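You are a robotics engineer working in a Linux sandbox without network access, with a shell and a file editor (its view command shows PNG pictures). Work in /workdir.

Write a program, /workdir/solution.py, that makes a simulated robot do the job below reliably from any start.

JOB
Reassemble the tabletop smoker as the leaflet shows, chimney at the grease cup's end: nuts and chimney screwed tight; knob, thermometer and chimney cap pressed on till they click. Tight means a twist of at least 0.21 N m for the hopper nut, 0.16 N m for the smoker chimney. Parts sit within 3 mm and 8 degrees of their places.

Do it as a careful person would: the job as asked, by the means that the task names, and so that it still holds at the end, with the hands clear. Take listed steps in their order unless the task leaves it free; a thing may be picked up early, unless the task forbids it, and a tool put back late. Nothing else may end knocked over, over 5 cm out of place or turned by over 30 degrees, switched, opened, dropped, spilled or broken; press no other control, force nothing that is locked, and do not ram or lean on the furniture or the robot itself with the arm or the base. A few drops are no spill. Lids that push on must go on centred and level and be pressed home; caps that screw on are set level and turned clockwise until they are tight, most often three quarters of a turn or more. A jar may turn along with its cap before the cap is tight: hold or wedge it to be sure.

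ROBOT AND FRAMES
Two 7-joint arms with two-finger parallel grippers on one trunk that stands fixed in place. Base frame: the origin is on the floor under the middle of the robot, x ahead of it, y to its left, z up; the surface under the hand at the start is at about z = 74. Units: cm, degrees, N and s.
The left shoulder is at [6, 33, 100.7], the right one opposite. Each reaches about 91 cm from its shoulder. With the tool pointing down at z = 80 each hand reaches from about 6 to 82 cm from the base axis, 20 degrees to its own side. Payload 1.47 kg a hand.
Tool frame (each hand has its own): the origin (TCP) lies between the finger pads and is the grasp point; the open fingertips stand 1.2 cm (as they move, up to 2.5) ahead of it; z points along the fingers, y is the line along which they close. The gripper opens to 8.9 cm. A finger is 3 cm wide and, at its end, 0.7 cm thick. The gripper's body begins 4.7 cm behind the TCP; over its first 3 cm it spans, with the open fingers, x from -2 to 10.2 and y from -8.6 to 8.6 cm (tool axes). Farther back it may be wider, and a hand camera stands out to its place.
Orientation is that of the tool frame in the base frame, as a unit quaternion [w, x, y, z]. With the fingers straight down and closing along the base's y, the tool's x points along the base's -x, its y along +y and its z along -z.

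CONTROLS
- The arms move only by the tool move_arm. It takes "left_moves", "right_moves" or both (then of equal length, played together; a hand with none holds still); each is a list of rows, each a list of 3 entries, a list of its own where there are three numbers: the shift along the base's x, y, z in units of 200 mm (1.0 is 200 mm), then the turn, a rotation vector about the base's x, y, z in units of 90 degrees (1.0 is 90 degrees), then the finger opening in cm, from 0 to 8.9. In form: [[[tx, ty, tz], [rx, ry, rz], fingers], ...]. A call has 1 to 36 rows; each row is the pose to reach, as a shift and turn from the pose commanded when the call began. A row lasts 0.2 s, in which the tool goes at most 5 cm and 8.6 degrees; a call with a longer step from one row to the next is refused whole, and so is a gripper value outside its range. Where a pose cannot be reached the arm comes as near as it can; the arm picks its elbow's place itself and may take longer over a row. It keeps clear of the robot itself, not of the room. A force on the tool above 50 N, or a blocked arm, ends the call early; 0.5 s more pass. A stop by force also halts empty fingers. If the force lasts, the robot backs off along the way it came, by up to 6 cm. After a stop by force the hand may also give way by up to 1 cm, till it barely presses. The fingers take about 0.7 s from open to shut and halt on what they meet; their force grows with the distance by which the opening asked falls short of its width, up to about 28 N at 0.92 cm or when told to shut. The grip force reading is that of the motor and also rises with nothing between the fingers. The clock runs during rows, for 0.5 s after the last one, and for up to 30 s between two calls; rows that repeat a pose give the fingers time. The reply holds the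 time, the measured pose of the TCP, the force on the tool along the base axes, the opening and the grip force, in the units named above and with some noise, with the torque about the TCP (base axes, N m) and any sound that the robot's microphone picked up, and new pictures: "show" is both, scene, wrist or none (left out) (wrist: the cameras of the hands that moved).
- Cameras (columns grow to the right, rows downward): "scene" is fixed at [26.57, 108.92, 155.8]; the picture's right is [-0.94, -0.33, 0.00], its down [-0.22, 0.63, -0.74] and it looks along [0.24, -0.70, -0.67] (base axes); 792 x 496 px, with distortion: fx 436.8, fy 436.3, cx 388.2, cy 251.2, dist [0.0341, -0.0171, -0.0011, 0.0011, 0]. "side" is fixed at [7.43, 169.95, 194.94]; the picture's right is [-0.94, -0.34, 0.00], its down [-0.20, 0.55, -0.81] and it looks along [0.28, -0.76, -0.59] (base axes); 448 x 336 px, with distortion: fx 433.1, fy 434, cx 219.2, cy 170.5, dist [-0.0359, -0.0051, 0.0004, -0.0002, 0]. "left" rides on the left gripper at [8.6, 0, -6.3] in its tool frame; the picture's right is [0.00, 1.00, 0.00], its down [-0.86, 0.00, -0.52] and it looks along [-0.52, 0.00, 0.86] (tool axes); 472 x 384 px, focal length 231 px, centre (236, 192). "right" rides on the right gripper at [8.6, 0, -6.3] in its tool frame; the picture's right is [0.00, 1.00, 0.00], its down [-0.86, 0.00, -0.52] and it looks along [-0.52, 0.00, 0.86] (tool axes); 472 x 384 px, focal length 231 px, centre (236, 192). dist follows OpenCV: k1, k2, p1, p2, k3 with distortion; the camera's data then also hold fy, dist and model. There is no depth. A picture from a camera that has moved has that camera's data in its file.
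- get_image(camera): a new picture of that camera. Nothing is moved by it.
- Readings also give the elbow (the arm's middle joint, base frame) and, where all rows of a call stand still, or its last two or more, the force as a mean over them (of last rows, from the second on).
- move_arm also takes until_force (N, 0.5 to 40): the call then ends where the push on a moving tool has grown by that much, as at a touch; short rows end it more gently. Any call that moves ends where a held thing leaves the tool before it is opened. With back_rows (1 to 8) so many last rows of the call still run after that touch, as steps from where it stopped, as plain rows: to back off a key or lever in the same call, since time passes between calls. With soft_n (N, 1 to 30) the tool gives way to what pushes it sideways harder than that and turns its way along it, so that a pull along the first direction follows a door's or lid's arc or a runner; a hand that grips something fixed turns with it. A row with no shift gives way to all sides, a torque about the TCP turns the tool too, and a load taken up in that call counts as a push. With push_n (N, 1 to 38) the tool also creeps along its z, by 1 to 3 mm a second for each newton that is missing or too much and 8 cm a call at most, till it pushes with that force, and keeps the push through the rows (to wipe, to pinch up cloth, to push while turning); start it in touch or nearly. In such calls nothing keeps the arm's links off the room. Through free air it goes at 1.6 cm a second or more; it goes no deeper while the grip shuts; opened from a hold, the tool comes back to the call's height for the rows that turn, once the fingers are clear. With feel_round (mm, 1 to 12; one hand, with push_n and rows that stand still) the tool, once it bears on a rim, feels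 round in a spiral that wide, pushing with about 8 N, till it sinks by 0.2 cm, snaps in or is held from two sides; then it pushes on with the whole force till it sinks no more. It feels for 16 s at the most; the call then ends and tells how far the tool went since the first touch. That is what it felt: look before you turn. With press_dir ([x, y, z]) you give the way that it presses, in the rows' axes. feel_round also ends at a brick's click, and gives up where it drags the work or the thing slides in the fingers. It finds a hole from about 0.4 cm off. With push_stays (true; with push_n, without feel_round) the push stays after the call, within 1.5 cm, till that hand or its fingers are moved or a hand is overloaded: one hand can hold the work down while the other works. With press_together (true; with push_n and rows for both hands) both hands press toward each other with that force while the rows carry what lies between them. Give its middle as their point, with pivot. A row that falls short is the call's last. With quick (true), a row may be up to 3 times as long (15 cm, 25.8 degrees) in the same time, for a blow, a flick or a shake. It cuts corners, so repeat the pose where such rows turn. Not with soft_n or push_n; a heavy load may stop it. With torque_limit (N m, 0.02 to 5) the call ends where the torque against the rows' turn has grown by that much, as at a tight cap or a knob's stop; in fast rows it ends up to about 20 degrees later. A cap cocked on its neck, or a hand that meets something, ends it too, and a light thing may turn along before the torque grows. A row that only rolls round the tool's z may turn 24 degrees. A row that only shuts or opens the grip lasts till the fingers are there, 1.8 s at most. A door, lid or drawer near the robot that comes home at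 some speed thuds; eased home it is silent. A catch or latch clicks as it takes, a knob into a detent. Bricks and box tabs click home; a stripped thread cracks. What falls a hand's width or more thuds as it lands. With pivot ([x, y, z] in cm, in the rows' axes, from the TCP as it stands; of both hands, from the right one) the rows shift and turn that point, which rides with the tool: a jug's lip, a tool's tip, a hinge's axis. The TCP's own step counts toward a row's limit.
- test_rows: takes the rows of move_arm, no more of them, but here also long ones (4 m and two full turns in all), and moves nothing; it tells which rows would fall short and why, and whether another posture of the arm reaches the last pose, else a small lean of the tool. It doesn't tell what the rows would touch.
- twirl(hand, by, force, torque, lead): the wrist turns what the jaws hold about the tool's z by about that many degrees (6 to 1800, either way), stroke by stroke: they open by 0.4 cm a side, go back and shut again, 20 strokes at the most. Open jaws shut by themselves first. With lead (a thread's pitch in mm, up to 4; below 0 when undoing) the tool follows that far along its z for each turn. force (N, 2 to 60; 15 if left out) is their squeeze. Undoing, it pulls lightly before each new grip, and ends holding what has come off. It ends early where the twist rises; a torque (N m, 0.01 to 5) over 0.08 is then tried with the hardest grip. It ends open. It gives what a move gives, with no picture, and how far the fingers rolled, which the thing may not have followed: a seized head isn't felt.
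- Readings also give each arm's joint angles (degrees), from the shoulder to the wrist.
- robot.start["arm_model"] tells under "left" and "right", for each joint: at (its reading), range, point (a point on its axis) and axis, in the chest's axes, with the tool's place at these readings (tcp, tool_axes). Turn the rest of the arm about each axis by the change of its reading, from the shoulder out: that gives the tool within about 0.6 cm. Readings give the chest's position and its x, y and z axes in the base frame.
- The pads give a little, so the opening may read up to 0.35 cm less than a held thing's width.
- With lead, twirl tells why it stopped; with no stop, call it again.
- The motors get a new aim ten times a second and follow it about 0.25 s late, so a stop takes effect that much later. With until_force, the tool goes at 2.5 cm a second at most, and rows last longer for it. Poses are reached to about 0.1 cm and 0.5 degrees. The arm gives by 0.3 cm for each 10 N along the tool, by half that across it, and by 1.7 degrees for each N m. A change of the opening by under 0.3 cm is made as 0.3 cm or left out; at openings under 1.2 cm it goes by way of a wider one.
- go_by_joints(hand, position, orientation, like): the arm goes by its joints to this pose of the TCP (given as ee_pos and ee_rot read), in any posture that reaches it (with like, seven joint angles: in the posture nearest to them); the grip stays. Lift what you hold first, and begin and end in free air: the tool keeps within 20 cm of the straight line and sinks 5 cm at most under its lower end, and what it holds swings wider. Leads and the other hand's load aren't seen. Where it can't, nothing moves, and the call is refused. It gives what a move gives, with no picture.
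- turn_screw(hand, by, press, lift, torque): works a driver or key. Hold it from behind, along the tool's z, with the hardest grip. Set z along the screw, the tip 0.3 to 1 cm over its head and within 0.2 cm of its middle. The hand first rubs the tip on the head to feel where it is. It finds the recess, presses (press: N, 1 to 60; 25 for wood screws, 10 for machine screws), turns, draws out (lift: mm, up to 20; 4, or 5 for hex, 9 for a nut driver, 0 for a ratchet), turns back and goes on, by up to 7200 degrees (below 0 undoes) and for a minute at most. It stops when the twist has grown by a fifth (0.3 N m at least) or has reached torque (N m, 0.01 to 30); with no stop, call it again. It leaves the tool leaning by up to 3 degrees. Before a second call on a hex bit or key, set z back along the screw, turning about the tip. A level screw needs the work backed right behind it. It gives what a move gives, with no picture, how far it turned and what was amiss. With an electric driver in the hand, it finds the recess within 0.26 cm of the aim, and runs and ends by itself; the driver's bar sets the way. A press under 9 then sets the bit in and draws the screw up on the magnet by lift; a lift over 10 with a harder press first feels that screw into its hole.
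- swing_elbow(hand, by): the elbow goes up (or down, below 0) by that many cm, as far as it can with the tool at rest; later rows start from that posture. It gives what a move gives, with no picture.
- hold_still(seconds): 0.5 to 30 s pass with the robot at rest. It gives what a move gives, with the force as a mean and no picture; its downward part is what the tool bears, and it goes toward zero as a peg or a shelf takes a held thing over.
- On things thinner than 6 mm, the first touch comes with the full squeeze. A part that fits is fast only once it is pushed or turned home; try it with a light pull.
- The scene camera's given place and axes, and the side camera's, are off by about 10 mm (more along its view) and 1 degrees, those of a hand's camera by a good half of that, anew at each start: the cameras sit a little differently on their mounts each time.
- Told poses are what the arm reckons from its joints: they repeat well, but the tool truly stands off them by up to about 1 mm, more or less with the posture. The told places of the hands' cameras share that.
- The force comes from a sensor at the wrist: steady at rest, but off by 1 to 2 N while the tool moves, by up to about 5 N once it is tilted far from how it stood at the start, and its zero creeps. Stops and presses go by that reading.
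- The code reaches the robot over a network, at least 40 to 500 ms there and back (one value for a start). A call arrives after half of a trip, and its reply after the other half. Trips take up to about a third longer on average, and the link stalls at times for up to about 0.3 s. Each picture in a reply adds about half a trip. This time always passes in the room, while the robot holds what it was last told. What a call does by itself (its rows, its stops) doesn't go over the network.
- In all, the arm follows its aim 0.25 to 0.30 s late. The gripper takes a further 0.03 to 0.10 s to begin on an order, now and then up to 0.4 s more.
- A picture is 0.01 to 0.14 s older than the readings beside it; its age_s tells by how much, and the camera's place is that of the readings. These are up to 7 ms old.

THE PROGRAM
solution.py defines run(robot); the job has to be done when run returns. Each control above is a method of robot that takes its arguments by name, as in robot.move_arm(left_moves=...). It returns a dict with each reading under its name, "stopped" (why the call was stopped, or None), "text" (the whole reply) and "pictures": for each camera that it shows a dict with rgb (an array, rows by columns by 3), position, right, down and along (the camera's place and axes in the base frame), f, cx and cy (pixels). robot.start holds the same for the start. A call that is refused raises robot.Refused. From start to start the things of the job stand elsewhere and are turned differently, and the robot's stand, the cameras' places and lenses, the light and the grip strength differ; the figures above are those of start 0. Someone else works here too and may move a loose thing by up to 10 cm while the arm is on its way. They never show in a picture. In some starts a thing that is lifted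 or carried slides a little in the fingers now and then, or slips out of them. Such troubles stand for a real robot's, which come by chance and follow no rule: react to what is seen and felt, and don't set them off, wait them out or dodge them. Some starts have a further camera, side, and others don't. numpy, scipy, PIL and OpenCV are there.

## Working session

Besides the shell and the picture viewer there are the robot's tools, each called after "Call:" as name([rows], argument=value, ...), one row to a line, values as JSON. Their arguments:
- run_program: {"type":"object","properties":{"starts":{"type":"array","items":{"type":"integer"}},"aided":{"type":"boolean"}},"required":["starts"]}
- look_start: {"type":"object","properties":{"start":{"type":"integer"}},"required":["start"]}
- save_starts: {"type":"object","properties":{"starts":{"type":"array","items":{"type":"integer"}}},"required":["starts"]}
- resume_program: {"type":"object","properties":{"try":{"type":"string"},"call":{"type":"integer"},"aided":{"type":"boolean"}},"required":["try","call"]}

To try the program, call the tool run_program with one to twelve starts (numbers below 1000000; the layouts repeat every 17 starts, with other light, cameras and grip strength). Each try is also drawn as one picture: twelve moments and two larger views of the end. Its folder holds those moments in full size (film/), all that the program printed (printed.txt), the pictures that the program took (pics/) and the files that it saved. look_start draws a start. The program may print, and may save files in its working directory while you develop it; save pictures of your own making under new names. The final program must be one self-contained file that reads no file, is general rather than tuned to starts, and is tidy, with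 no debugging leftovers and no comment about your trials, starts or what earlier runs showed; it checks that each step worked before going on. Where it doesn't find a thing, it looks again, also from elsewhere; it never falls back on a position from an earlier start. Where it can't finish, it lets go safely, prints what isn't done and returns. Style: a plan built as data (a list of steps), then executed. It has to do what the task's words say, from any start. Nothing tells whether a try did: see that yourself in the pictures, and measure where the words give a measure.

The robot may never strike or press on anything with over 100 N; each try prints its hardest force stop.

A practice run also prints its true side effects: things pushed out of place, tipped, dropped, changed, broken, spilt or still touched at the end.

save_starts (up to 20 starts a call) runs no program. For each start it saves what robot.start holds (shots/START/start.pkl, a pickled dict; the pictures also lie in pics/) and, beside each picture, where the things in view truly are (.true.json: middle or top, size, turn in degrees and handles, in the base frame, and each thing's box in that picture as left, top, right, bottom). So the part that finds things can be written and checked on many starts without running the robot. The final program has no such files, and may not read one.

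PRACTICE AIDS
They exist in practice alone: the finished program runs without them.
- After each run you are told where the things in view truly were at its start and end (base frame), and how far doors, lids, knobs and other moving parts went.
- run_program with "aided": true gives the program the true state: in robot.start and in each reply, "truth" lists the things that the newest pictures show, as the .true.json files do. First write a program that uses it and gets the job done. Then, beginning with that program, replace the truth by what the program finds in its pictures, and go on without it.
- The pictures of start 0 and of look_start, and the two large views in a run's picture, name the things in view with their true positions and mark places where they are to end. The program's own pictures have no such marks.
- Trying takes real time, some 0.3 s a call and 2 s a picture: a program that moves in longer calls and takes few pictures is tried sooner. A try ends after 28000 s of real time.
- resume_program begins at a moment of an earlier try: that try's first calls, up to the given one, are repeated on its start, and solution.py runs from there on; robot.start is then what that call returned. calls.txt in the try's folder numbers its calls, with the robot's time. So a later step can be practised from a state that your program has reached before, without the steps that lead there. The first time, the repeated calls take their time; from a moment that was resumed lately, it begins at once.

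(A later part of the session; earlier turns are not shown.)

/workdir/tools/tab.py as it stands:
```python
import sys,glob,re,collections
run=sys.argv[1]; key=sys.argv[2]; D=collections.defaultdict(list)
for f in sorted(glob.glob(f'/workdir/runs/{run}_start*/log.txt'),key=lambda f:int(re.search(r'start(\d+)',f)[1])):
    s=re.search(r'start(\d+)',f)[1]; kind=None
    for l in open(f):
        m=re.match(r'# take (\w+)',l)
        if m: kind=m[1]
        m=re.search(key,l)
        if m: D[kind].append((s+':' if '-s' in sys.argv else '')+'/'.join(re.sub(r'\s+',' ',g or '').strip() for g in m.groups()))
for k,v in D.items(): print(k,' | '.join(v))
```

View /workdir/start0/pics/000_scene.png

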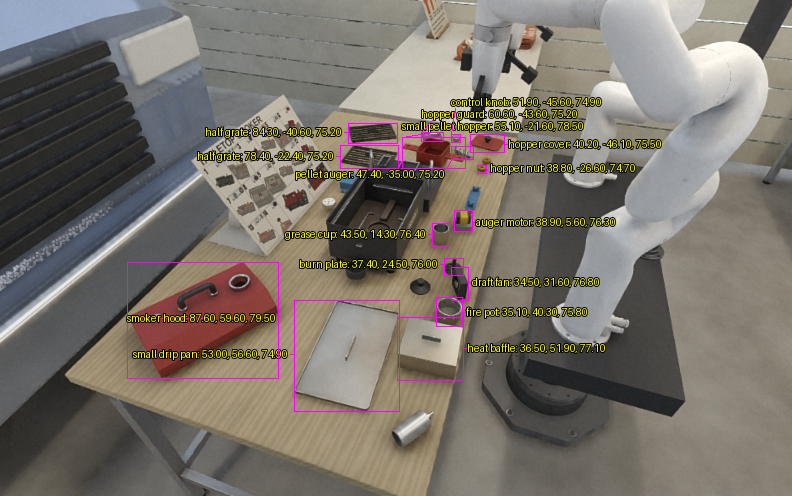

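```bash
cd /workdir; grep '^#' runs/013*/log.txt | sed -n '22,200p' | cut -c1-170; grep -h -o -E '\| (stopped|[a-z ]*sound|heard|.*snap|.*click)[^|]*' runs/012*/log.txt runs/013*/log.txt | sed -E 's/.*\| //; s/[0-9.-]+/N/g' | sort | uniq -c | sort -rn | head -30
```

```text
# aside 1.006369251242374 [23.1 23.   7.4 88.3 -3.7 49.3  2.2]
# aside 1.0173176408629372 [23.1 22.9  7.4 88.5 -3.8 49.2  2.1]
# gripped 2.88 [-2.25 -2.09  0.23] [ 0.06 -0.07  0.  ] [64.13 -0.88 92.  ]
# stroke 0 True roll -48 [ 1.4 -2.8  1.8] [ 0.11 -0.08  0.04] tq 0.04 z 91.99 None
# gripped 2.88 [-1.12 -2.36  1.89] [0.06 0.02 0.  ] [64.12 -0.9  91.91]
# stroke 1 True roll -48 [ 0.5 -2.5  2. ] [ 0.07 -0.06  0.05] tq 0.06 z 91.88 None
# gripped 2.88 [-2.51 -0.08 -0.54] [0.08 0.01 0.03] [64.12 -0.82 91.84]
# stroke 2 True roll -48 [-1.6  0.9 -0.8] [ 0.06 -0.05  0.02] tq 0.02 z 91.83 None
# gripped 2.83 [-1.1  -0.09  1.99] [0.12 0.   0.03] [64.13 -0.86 91.86]
# stroke 3 True roll -48 [-0.1  0.3  2. ] [ 0.08 -0.04  0.06] tq 0.06 z 91.82 None
# gripped 2.83 [ 2.06 -1.76 -0.52] [ 0.06  0.05 -0.03] [64.13 -0.86 91.79]
# stroke 4 True roll -48 [ 1.3 -2.8 -0.3] [ 0.1  -0.04  0.05] tq 0.06 z 91.78 None
# gripped 2.88 [-2.19 -2.89  0.19] [ 0.07 -0.1   0.01] [64.13 -0.86 91.77]
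# stroke 5 True roll -48 [ 1.  -2.  -0.5] [-0.03 -0.01  0.02] tq 0.03 z 91.73 None
# gripped 2.88 [-2.49 -2.03  0.23] [ 0.01 -0.09  0.02] [64.14 -0.92 91.68]
# stroke 6 True roll -48 [-2.6 -2.9 -0.8] [0.15 0.   0.05] tq 0.06 z 91.67 None
# gripped 2.83 [ 0.15 -0.05 -0.49] [ 0.01 -0.13  0.05] [64.12 -0.87 91.71]
# stroke 7 False roll -2 [ 0.3  0.7 -0.5] [ 0.18 -0.08 -0.11] tq -0.11 z 91.68 stopped in row 9 (right hand): the torque grew by the amount asked; the commanded pose is n
#    creep roll -3.9 [ 0.59 -0.73 -0.48] [-0.01 -0.11  0.26] tq 0.26 2.81
#    creep roll -5.6 [ 0.56 -0.3  -0.56] [ 0.   -0.13  0.31] tq 0.31 2.83
#    creep roll -7.7 [ 0.53 -1.1  -0.57] [-0.03 -0.11  0.32] tq 0.32 2.83
#    creep roll -9.9 [ 0.19 -0.73 -0.52] [ 0.13 -0.07  0.3 ] tq 0.30 2.83
#    creep roll -11.8 [ 0.49 -1.18 -0.65] [ 0.03 -0.09  0.28] tq 0.28 2.88
#    creep roll -13.6 [ 0.25 -0.43 -0.63] [ 0.01 -0.06  0.27] tq 0.27 2.88
#    creep roll -16.0 [ 0.56 -1.15 -0.59] [ 0.07 -0.02  0.19] tq 0.19 2.88
#    creep roll -17.6 [ 0.22 -0.46 -0.65] [ 0.06 -0.04  0.2 ] tq 0.20 2.88
#    creep roll -20.2 [ 0.48 -1.14 -0.68] [ 0.18 -0.02  0.15] tq 0.15 2.88
#    creep roll -21.8 [ 0.38 -0.78 -0.5 ] [ 0.   -0.02  0.19] tq 0.19 2.88
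#    creep roll -24.0 [ 0.13 -0.8  -0.61] [ 0.12 -0.04  0.11] tq 0.11 2.88
#    creep roll -25.9 [ 0.18 -1.17 -0.67] [0.12 0.   0.11] tq 0.11 2.88
# press 10 0.02714418839046573 [ 0.  -0.3  0.2] False
# press 20 0.037144188390470845 [-0.5 -0.8  1.2] False
# press 30 -0.10285581160952972 [-0.8 -1.   2.8] True
# press 38 -0.0828558116095337 [-0.6 -0.9  0.9] True
# [ 19.8  -0.2   9.6 105.7   0.5  74.4 -90.3] [ 29.41079216  -0.2          0.         105.7          0.          74.4        -90.3       ]
# [ 19.8  -0.1   9.6 105.5   0.5  74.6 -90.3]
# aside 4.031304075574135 [-23.9 -24.3 -16.7 127.5  -6.9  76.  -17.2]
# aside 4.0391290711207715 [-23.8 -24.3 -16.7 127.5  -6.9  76.  -17.4]
# [-38.4 -23.1  -4.7 127.5  -1.8  75.6 -22.2]
     69 stopped in row N (right hand): the force on the tool changed by as much as was asked; the commanded pose now lies on the row's line, as far along as the tool got
     52 stopped in row N (left hand): the force on the tool changed by as much as was asked; the commanded pose now lies on the row's line, as far along as the tool got
     22 stopped in row N (right hand): it sank and bears again, or is held from two sides; the commanded pose is now the measured one
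      7 stopped in row N (left hand): it sank and bears again, or is held from two sides; the commanded pose is now the measured one
      7 heard: snap 
      4 heard: thud 
      3 stopped: the twist at the wrist rose to the torque asked for
      2 stopped: the jaws are shut, and hold nothing
      2 stopped: the grip shut on nothing
      2 stopped in row N (right hand): the torque grew by the amount asked; the commanded pose is now the measured one
      2 stopped in row N (right hand): the held thing left the tool; the commanded pose is now the measured one
      2 stopped in row N (left hand): the held thing left the tool; the commanded pose is now the measured one
      1 stopped in row N (left hand): the force on the tool passed its limit at N N (the readings are from after the stop); the commanded pose is now the measured one
      1 heard: thud
```

```bash
cd /workdir; grep '^#' runs/012_start4/log.txt | grep -v 'in hand' | cut -c1-130 | head -120
```

```text
# missing [] level 74.05 [('hood', 0.68), ('smoker', 0.56), ('cover', 0.78), ('pan', 0.74), ('grate', 0.72), ('grate', 0.71), ('gu
# take knob right tilt 0 cost 0.0 edges 0.73 colour 0.76 moved [-0.    0.01 -0.06] 1.3
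# gap 2.99 of 3.00 force [-0.11  0.1   0.31]
# host smoker edges 0.56 [-0.01  0.05 -0.03] yaw -0.03
# SEAT knob short 0.20 [0.  0.1 0.6] stopped in row 13 (right hand): the force on the tool changed by as much as was asked; the co
# PRESS knob short -0.24
# CHECK knob edges 0.79 [0.02 0.   0.2 ] [-0.6 -0.   0.4]
# take fan right tilt 20 cost 2.5 edges 0.57 colour 0.91 moved [-0.12  0.02 -0.22] -0.2
# gap 2.00 of 2.00 force [-0.16 -0.13  0.18]
# host smoker edges 0.60 [ 0.03  0.05 -0.02] yaw 0.00
# SEAT fan short 0.97 [ 0.1 -0.5 -0.1] stopped in row 8 (right hand): the force on the tool changed by as much as was asked; the c
# FEEL fan short -0.14 [-0.35 -0.21]
# CHECK fan edges 0.64 [-0.25 -0.    0.12] [0.9 0.1 1. ]
# take motor right tilt 0 cost 1.2 edges 0.58 colour 0.78 moved [-0.08  0.01 -0.17] 0.0
# gap 4.00 of 4.03 force [-0.28 -0.11  0.51]
# host smoker edges 0.52 [0.06 0.05 0.11] yaw 0.17
# SEAT motor short 0.66 [-0.1  0.3 -2.3] stopped in row 9 (right hand): the force on the tool changed by as much as was asked; the
# FEEL motor short -0.14 [-0.19 -0.06]
# CHECK motor edges 0.64 [ 0.03 -0.04 -0.06] [ 0.2 -1.5 -0.6]
# take auger right tilt 10 cost 3.5 edges 0.61 colour 0.79 moved [ 0.03 -0.02  0.19] 0.0
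# gap 2.49 of 2.50 force [0.06 0.08 0.54]
# host smoker edges 0.61 [-0.01  0.07  0.08] yaw 0.02
# SEAT auger short 0.02 [-0.1 -0.1  0.8] stopped in row 19 (right hand): the force on the tool changed by as much as was asked; th
# CHECK auger edges 0.59 [ 0.08  0.08 -0.03] [-0.1  0.3  0.9]
# take hopper right tilt 0 cost 0.1 edges 0.65 colour 0.96 moved [ 0.02 -0.09 -0.1 ] 0.2
# gap 0.24 of 0.30 force [ 0.31 -0.09  0.55]
# host smoker edges 0.63 [0.08 0.08 0.05] yaw 0.08
# SEAT hopper short 0.29 [ 0.1  0.6 -1. ] stopped in row 18 (right hand): the force on the tool changed by as much as was asked; t
# CHECK hopper edges 0.64 [0.12 0.02 0.36] [ 0.1 -0.3 -0.1]
# take nut right tilt 0 cost 0.7 edges 0.66 colour 0.90 moved [-0.02  0.05 -0.06] -2.0
# gap 2.88 of 2.92 force [0.2  0.14 0.13]
# host smoker edges 0.56 [0.05 0.03 0.  ] yaw -0.03
# SEAT nut short 0.99 [-0.2  0.4  0.5] stopped in row 11 (right hand): the force on the tool changed by as much as was asked; the 
# FEEL nut short 0.84 [-0.03  0.19]
# TWIRL nut short 0.56
# TWIRL nut short 0.33
# CHECK nut edges 0.69 [-0.05  0.01  0.49] [ 0.9 -0.5  0.2]
# take nut right tilt 0 cost 0.2 edges 0.65 colour 0.90 moved [-0.   -0.   -0.05] 0.5
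# gap 2.79 of 2.92 force [0.21 0.52 0.08]
# host smoker edges 0.59 [-0.    0.05 -0.03] yaw -0.06
# SEAT nut short 1.06 [0.3 1.  0.3] stopped in row 11 (right hand): the force on the tool changed by as much as was asked; the com
# FEEL nut short 1.03 [-0.06  0.03]
# TWIRL nut short 0.83
# TWIRL nut short 0.55
# CHECK nut edges 0.73 [-0.01 -0.01  0.57] [0.9 0.5 0.1]
# take guard right tilt 0 cost 0.2 edges 0.63 colour 0.78 moved [ 0.03 -0.02 -0.02] -0.1
# gap 0.40 of 0.39 force [-0.28  0.57 -0.2 ]
# host hopper edges 0.63 [0.06 0.   0.25] yaw -0.19
# SEAT guard short 0.10 [-0.3  0.   0.4] stopped in row 22 (right hand): the force on the tool changed by as much as was asked; th
# CHECK guard edges 0.69 [0.07 0.08 0.06] [-0.1  0.7  0.2]
# take cover right tilt 0 cost 0.3 edges 0.80 colour 0.93 moved [-0.01  0.02 -0.09] 0.1
# gap 2.31 of 2.36 force [-0.1   0.34  0.19]
# host hopper edges 0.63 [ 0.07 -0.02  0.16] yaw -0.07
# SEAT cover short 0.00 [0.  0.4 0. ] stopped in row 14 (right hand): the force on the tool changed by as much as was asked; the c
# CHECK cover edges 0.76 [ 0.12 -0.03  0.03] [ 0.  -0.  -0.1]
# take cup left tilt 10 cost 1.2 edges 0.65 colour 0.86 moved [-0.01 -0.04 -0.01] 0.4
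# gap 4.31 of 4.40 force [-0.68 -0.03 -0.44]
# host smoker edges 0.58 [-0.04  0.02 -0.02] yaw 0.01
# SEAT cup short 0.06 [ 0.5 -0.6 -0.5] stopped in row 16 (left hand): the force on the tool changed by as much as was asked; the c
# CHECK cup edges 0.68 [0.02 0.07 0.2 ] [ 0.5 -0.2 -0.2]
# take pot left tilt 0 cost 1.2 edges 0.59 colour 0.70 moved [-0.02 -0.03 -0.04] 4.5
# gap 5.61 of 5.60 force [-0.17 -0.46 -0.16]
# host smoker edges 0.61 [-0.03  0.01  0.01] yaw -0.07
# SEAT pot short 0.04 [ 0.1 -0.2 -0.2] stopped in row 14 (left hand): the force on the tool changed by as much as was asked; the c
# CHECK pot edges 0.60 [0.02 0.06 0.07] [ 0.7 -0.1 -0.4]
# take plate left tilt 0 cost 4.2 edges 0.67 colour 0.96 moved [-0.02 -0.05 -0.09] -1.3
# gap 0.97 of 0.98 force [-0.17 -0.16 -0.05]
# host pot edges 0.66 [0.03 0.02 0.02] yaw -0.00
# SEAT plate short 0.12 [-0.1 -0.2  0. ] stopped in row 23 (left hand): the force on the tool changed by as much as was asked; the
# CHECK plate edges 0.56 [0.02 0.14 0.11] [ 0.8 -0.2 -0.1]
# take baffle left tilt 0 cost 0.6 edges 0.72 colour 0.90 moved [ 0.06 -0.04 -0.17] -0.2
# gap 0.40 of 0.30 force [-0.51 -0.54 -0.25]
# host smoker edges 0.58 [-0.03  0.04 -0.  ] yaw -0.07
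# SEAT baffle short -0.05 [ 0.  -0.3 -2.7] stopped in row 27 (left hand): the force on the tool changed by as much as was asked; t
# CHECK baffle edges 0.77 [ 0.08  0.09 -0.02] [ 0.1 -0.6  0.1]
# take pan left tilt 0 cost 0.5 edges 0.66 colour 0.87 moved [ 0.07  0.03 -0.08] -0.1
# gap 0.40 of 0.30 force [-0.52 -0.36 -0.12]
# host smoker edges 0.26 [-0.04 -0.    0.02] yaw -0.04
# SEAT pan short -0.00 [-0.2 -0.3 -3.1] stopped in row 26 (left hand): the force on the tool changed by as much as was asked; the 
# CHECK pan edges 0.73 [ 0.   -0.19  0.15] [ 0.  -0.2  0. ]
# take grate right tilt 20 cost 1.7 edges 0.74 colour 0.93 moved [ 0.03 -0.02  0.03] 0.1
# gap 0.40 of 0.43 force [-0.03  0.65  0.19]
# host smoker edges 0.69 [ 0.01  0.04 -0.05] yaw -0.02
# SEAT grate short 0.08 [-0.4  0.2 -2. ] stopped in row 18 (right hand): the force on the tool changed by as much as was asked; th
# CHECK grate edges 0.69 [0.   0.   0.11] [-0.2  0.1  0.4]
# take grate right tilt 30 cost 2.7 edges 0.77 colour 0.94 moved [ 0.02 -0.01  0.  ] 0.0
# gap 0.40 of 0.43 force [0.17 0.6  0.29]
# host smoker edges 0.80 [-0.04  0.06 -0.02] yaw 0.09
# SEAT grate short 0.05 [-0.4  0.  -2.2] stopped in row 18 (right hand): the force on the tool changed by as much as was asked; th
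# CHECK grate edges 0.67 [0.03 0.02 0.06] [-0.  -0.3 -0.5]
# take hood left tilt 31 cost 2.9 edges 0.70 colour 0.85 moved [-0.03 -0.04 -0.08] -0.1
# relocate hood [(0.7510929922170315, array([0.0761525 , 0.06001129, 0.0247305 ]))]
# take hood left tilt 20 cost 3.3 edges 0.74 colour 0.88 moved [-0.02 -0.03 -0.04] -0.0
# gap 1.36 of 1.28 force [-1.98  0.81 -0.62]
# host smoker edges 0.00 [0. 0. 0.] yaw 0.00
# SEAT hood short -0.35 [-1.5  0.6 -8.1] None
# CHECK hood edges 0.73 [ 0.15  0.   -0.68] [-0.1 -0.2 -0. ]
# TROUBLE the right hand was stopped on its way: None
# TROUBLE the right hand was stopped on its way: None
# TROUBLE no arm can bring the cap to its place
```

```bash
cd /workdir; for s in 0 5; do grep -B7 -A1 'left the tool' runs/012_start$s/log.txt | sed -E 's/\| (wrist_torque|joint angles|gripper_force|mean force)[^|]*//g' | cut -c1-210; echo ======; done; grep -h -E 'SEAT hood|FEEL hood|CHECK hood|take hood' runs/012_start*/log.txt | cut -c1-100; grep "until_force" runs/013*/log.txt | tail -2 | cut -c1-260
```

```text
66 [208] move_arm {'left_moves': 4} time_s: 139.6 | ee_pos: [34.11, 32.31, 83.49] | wrist_force: [0.5, -0.3, 0.3] | opening: 3.59 
67 [211] move_arm {'left_moves': 9, 'until_force': 6} time_s: 142.2 | ee_pos: [34.18, 32.23, 79.99] | wrist_force: [0.5, 0.0, 0.0] | opening: 3.59 
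68 [212] move_arm {'left_moves': 1} time_s: 143.4 | ee_pos: [34.15, 32.26, 79.98] | wrist_force: [0.6, 0.0, 0.0] | opening: 1.99 
69 [215] move_arm {'left_moves': 2, 'show': 'wrist'} time_s: 144.6 | ee_pos: [34.15, 32.26, 79.98] | wrist_force: [0.5, -0.1, 0.0] | opening: 1.99 
# gap 1.99 of 2.00 force [0.5  0.02 0.01]
# in hand fan edges 0.75 [-0.2   0.01  0.34] [-0.4  0.   0.2]
70 [217] move_arm {'left_moves': 4} time_s: 146.3 | ee_pos: [34.21, 32.28, 83.97] | wrist_force: [0.5, -0.1, -0.3] | opening: 1.99 
71 [220] move_arm {'left_moves': 17, 'quick': False} time_s: 148.8 | ee_pos: [52.46, 15.08, 95.1] | wrist_force: [0.6, -0.3, 0.3] | opening: 0.61 | heard: thud | stopped in row 9 (left hand): the held thing lef
# TROUBLE the left hand was stopped on its way: stopped in row 9 (left hand): the held thing left the tool; the commanded pose is now the measured one
72 [222] move_arm {'left_moves': 3} time_s: 150.6 | ee_pos: [52.46, 15.06, 95.1] | wrist_force: [0.5, -0.4, 0.1] | opening: 2.69 
--
151 [528] move_arm {'right_moves': 4} time_s: 345.7 | ee_pos: [38.81, -26.69, 80.17] | wrist_force: [0.7, -0.4, -0.4] | opening: 4.47 
152 [530] move_arm {'right_moves': 9, 'until_force': 6} time_s: 348.3 | ee_pos: [38.86, -26.68, 76.7] | wrist_force: [1.0, -0.2, -0.3] | opening: 4.47 
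153 [532] move_arm {'right_moves': 1} time_s: 349.5 | ee_pos: [38.85, -26.69, 76.7] | wrist_force: [0.9, -0.2, -0.2] | opening: 2.92 
154 [534] move_arm {'right_moves': 2, 'show': 'wrist'} time_s: 350.6 | ee_pos: [38.85, -26.69, 76.7] | wrist_force: [0.9, -0.2, -0.3] | opening: 2.92 
# gap 2.92 of 2.92 force [ 1.   -0.24 -0.25]
# in hand nut edges 0.50 [-0.05  0.01 -0.02] [-0.2 -0.3  0. ]
155 [537] move_arm {'right_moves': 4} time_s: 352.3 | ee_pos: [38.85, -26.69, 80.68] | wrist_force: [0.8, -0.2, -1.1] | opening: 2.92 
156 [541] move_arm {'right_moves': 9, 'quick': False} time_s: 354.5 | ee_pos: [49.24, -10.27, 94.2] | wrist_force: [0.8, -0.4, -1.1] | opening: 1.55 | heard: thud | stopped in row 8 (right hand): the held thing
# TROUBLE the right hand was stopped on its way: stopped in row 8 (right hand): the held thing left the tool; the commanded pose is now the measured one
157 [543] move_arm {'right_moves': 3} time_s: 356.1 | ee_pos: [49.28, -10.24, 94.23] | wrist_force: [0.9, -0.4, -0.5] | opening: 3.57 
======
246 [1040] move_arm {'right_moves': 4} time_s: 660.0 | ee_pos: [30.75, -38.12, 81.02] | wrist_force: [1.2, -1.1, 0.1] | opening: 3.96 
247 [1044] move_arm {'right_moves': 9, 'until_force': 6} time_s: 662.5 | ee_pos: [30.76, -38.1, 77.47] | wrist_force: [1.1, -1.1, -0.2] | opening: 3.96 
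248 [1045] move_arm {'right_moves': 1} time_s: 663.8 | ee_pos: [30.76, -38.1, 77.5] | wrist_force: [0.5, -0.8, 1.6] | opening: 2.32 
249 [1048] move_arm {'right_moves': 2, 'show': 'wrist'} time_s: 665.0 | ee_pos: [30.77, -38.1, 77.5] | wrist_force: [1.2, -0.6, 1.1] | opening: 2.32 
# gap 2.32 of 2.36 force [ 1.04 -1.05  0.6 ]
# in hand cover edges 0.60 [ 0.06  0.01 -0.02] [0.  0.  0.1]
250 [1050] move_arm {'right_moves': 4} time_s: 666.6 | ee_pos: [30.76, -38.04, 81.53] | wrist_force: [1.2, -0.8, -1.7] | opening: 2.32 
251 [1054] move_arm {'right_moves': 12, 'quick': False} time_s: 669.1 | ee_pos: [39.98, -11.29, 94.72] | wrist_force: [0.7, -1.0, -0.2] | opening: 1.04 | stopped in row 9 (right hand): the held thing left the t
# TROUBLE the right hand was stopped on its way: stopped in row 9 (right hand): the held thing left the tool; the commanded pose is now the measured one
252 [1056] move_arm {'right_moves': 3} time_s: 671.0 | ee_pos: [39.97, -11.31, 94.73] | wrist_force: [0.7, -1.0, -0.3] | opening: 3.04 
--
285 [1132] move_arm {'left_moves': 4} time_s: 731.4 | ee_pos: [27.48, 34.98, 81.71] | wrist_force: [0.5, 0.2, 0.4] | opening: 7.16 
286 [1135] move_arm {'left_moves': 9, 'until_force': 6} time_s: 733.9 | ee_pos: [27.49, 35.0, 78.18] | wrist_force: [0.5, 0.3, 0.2] | opening: 7.16 
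287 [1136] move_arm {'left_moves': 1} time_s: 735.0 | ee_pos: [27.48, 35.01, 78.19] | wrist_force: [0.2, 0.1, 0.5] | opening: 5.6 
288 [1138] move_arm {'left_moves': 2, 'show': 'wrist'} time_s: 736.1 | ee_pos: [27.48, 35.01, 78.19] | wrist_force: [0.1, 0.1, 0.7] | opening: 5.6 
# gap 5.60 of 5.60 force [0.2  0.3  0.47]
# in hand pot edges 0.43 [-0.07  0.06  0.13] [ 0.  -1.1 -0.1]
289 [1142] move_arm {'left_moves': 4} time_s: 737.8 | ee_pos: [27.49, 35.02, 82.21] | wrist_force: [0.3, 0.2, -1.7] | opening: 5.6 
290 [1145] move_arm {'left_moves': 16, 'quick': False} time_s: 740.2 | ee_pos: [37.16, 26.15, 93.26] | wrist_force: [0.3, 0.4, -0.3] | opening: 4.24 | heard: thud | stopped in row 9 (left hand): the held thing 
# TROUBLE the left hand was stopped on its way: stopped in row 9 (left hand): the held thing left the tool; the commanded pose is now the measured one
291 [1147] move_arm {'left_moves': 3} time_s: 741.7 | ee_pos: [37.17, 26.15, 93.27] | wrist_force: [0.2, 0.1, -0.3] | opening: 6.24 
======
# take hood left tilt 42 cost 5.2 edges 0.72 colour 0.93 moved [-0.03  0.06 -0.02] 0.0
# SEAT hood short 1.74 [ 0.6  0.2 -6.8] stopped in row 4 (left hand): the force on the tool changed 
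# FEEL hood short 0.95 [-0.37  0.47]
# CHECK hood edges 0.21 [-0.27 -0.12  0.34] [-1.5 -1.8 -3.1]
# take hood left tilt 38 cost 2.9 edges 0.67 colour 0.92 moved [-0.02 -0.01 -0.12] 0.0
# SEAT hood short 1.70 [ 0.1 -1.7 -6.1] stopped in row 5 (left hand): the force on the tool changed 
# FEEL hood short 0.11 [0.17 0.1 ]
# CHECK hood edges 0.40 [-0.58 -0.24  0.54] [-1.5  5.3 -2.1]
# take hood left tilt 20 cost 2.4 edges 0.80 colour 0.92 moved [ 0.06 -0.01 -0.03] 0.0
# SEAT hood short -0.30 [ 0.4  1.5 -6.1] None
# CHECK hood edges 0.83 [-0.04 -0.17 -0.42] [-1.   0.2  0.3]
# take hood left tilt 31 cost 2.9 edges 0.70 colour 0.85 moved [-0.03 -0.04 -0.08] -0.1
# take hood left tilt 20 cost 3.3 edges 0.74 colour 0.88 moved [-0.02 -0.03 -0.04] -0.0
# SEAT hood short -0.35 [-1.5  0.6 -8.1] None
# CHECK hood edges 0.73 [ 0.15  0.   -0.68] [-0.1 -0.2 -0. ]
# take hood left tilt 20 cost 3.1 edges 0.67 colour 0.90 moved [ 0.02  0.08 -0.05] -0.0
# SEAT hood short -0.09 [-0.5 -0.6 -6. ] stopped in row 15 (left hand): the force on the tool change
# CHECK hood edges 0.66 [-0.6   0.05 -0.29] [-0.4  2.3 -0.3]
104 [565] move_arm {'right_moves': 23, 'until_force': 30} time_s: 871.0 | ee_pos: [47.64, -9.36, 85.22] | wrist_force: [-0.8, -1.0, 2.8] | wrist_torque: [0.04, 0.06, 0.01] | opening: 0.0 | gripper_force: 21.5 | joint angles: [21.2, 10.6, 8.6, 124.4, -2.3, 45.0
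106 [581] move_arm {'right_moves': 23, 'until_force': 38} time_s: 878.0 | ee_pos: [47.61, -9.39, 85.24] | wrist_force: [-0.6, -0.9, 0.9] | wrist_torque: [0.11, 0.02, 0.01] | opening: 0.0 | gripper_force: 22.3 | joint angles: [21.0, 10.6, 8.8, 124.4, -2.4, 45.1
```

```bash
cd /workdir; python tools/tab.py 012 '(?:SEAT|FEEL|PRESS) \w+ short (\S+)(?: (\[ ?\S+ +\S+ ?\])\s*$)?' -s | cut -c1-420; grep -c snap runs/012_start*/log.txt; grep -A1 snap runs/012_start*/log.txt | grep '#' | cut -c1-70
```

```text
knob 0:0.82/ | 0:-0.01/[-0.77 0.42] | 0:-0.14/ | 1:0.16/ | 1:-0.15/ | 4:0.20/ | 4:-0.24/ | 5:0.35/ | 5:-0.07/[-0.1 -0.07] | 5:-0.16/ | 9:0.16/ | 9:-0.18/ | 10:0.14/ | 10:-0.25/
motor 0:1.23/ | 0:1.22/[-0.32 -0.02] | 1:0.04/ | 4:0.66/ | 4:-0.14/[-0.19 -0.06] | 5:0.41/ | 5:0.46/[-0.17 0.1 ] | 9:-0.01/ | 10:0.10/
hopper 0:2.12/ | 0:0.88/[-0.12 -0.08] | 4:0.29/ | 5:0.47/ | 5:-0.15/[-0. -0.28] | 9:2.22/ | 9:-0.40/[ 0.01 -0.3 ] | 10:0.35/ | 10:0.08/[-0.07 -0.03]
nut 0:2.77/ | 0:2.30/[0.17 0.85] | 1:0.97/ | 1:0.95/[-0.09 0.02] | 1:2.08/ | 1:1.10/[0. 0.15] | 4:0.99/ | 4:0.84/[-0.03 0.19] | 4:1.06/ | 4:1.03/[-0.06 0.03] | 5:1.02/ | 5:0.98/[-0.08 -0.01] | 5:1.13/ | 5:0.93/[0.04 0.18] | 9:1.10/ | 9:1.06/[0.03 0.15] | 9:1.17/ | 9:1.14/[-0.04 -0.06] | 10:0.74/ | 10:0.52/[0.05 0.06] | 10:0.95/ | 10:0.83/[0.02 0.05]
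guard 0:4.75/ | 0:4.55/[0.55 0.09] | 1:0.03/ | 4:0.10/ | 5:0.64/ | 5:0.37/[ 0.23 -0.32] | 9:0.96/ | 9:0.57/[-0.09 -0.52] | 10:0.05/
cover 0:1.67/ | 0:1.46/[-0.01 0.13] | 1:-0.02/ | 4:0.00/ | 9:1.23/ | 9:0.22/[-0.13 -0.66] | 10:0.05/
cup 0:1.93/ | 0:1.92/[-0.03 0.3 ] | 1:0.03/ | 4:0.06/ | 5:0.23/ | 9:0.03/ | 10:0.07/
pot 0:-0.44/ | 1:0.05/ | 4:0.04/ | 9:-0.03/ | 10:0.07/
plate 0:-0.01/ | 1:-0.01/ | 4:0.12/ | 5:-0.32/ | 9:0.00/ | 10:0.06/
baffle 0:0.65/ | 0:0.33/[-0.48 0.03] | 1:0.01/ | 4:-0.05/ | 5:-0.01/ | 9:-0.05/ | 10:-0.06/
pan 0:3.97/ | 0:2.41/[0.03 0.02] | 1:0.21/ | 4:-0.00/ | 5:0.18/ | 9:0.03/ | 10:0.04/
grate 0:2.17/ | 0:1.20/[-0.65 0.1 ] | 0:1.94/ | 0:1.43/[-0.24 -0.18] | 1:0.05/ | 4:0.08/ | 4:0.05/ | 5:0.04/ | 9:0.03/ | 9:-0.05/ | 10:0.19/ | 10:0.04/
hood 0:1.74/ | 0:0.95/[-0.37 0.47] | 1:1.70/ | 1:0.11/[0.17 0.1 ] | 4:-0.35/ | 9:-0.09/ | 10:-0.30/
chimney 0:0.93/ | 0:0.55/[-0.41 -0.29] | 1:0.69/ | 1:0.17/[0.06 0.04] | 9:0.60/ | 9:0.39/[-0.24 -0.2 ] | 10:0.64/ | 10:0.40/[0.02 0.15]
cap 0:1.69/ | 0:-0.01/[-0.08 0.35] | 0:-0.05/ | 1:-0.33/ | 1:-2.24/ | 9:1.37/ | 9:0.28/[-0.3 -0.11] | 9:0.11/ | 10:0.54/ | 10:0.11/[0.18 0.38] | 10:0.09/
fan 1:1.25/ | 1:1.27/[-0.27 -0.36] | 4:0.97/ | 4:-0.14/[-0.35 -0.21] | 5:1.13/ | 5:0.09/[-0.04 0.09] | 9:-0.03/ | 10:1.24/ | 10:0.04/[ 0.01 -0.46]
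auger 1:-0.04/ | 4:0.02/ | 5:1.33/ | 5:0.70/[-0.04 -0.12] | 9:0.02/ | 10:0.03/
thermometer 10:1.68/ | 10:0.04/[ 0.07 -0.02] | 10:-0.38/
runs/012_start0/log.txt:1
runs/012_start1/log.txt:0
runs/012_start10/log.txt:2
runs/012_start4/log.txt:0
runs/012_start5/log.txt:1
runs/012_start9/log.txt:2
runs/012_start0/log.txt-# FEEL cap short -0.01 [-0.08  0.35]
runs/012_start10/log.txt-# FEEL thermometer short 0.04 [ 0.07 -0.02]
runs/012_start10/log.txt-# FEEL cap short 0.11 [0.18 0.38]
runs/012_start5/log.txt-# FEEL knob short -0.07 [-0.1  -0.07]
runs/012_start9/log.txt-# PRESS knob short -0.18
runs/012_start9/log.txt-# PRESS cap short 0.11
```

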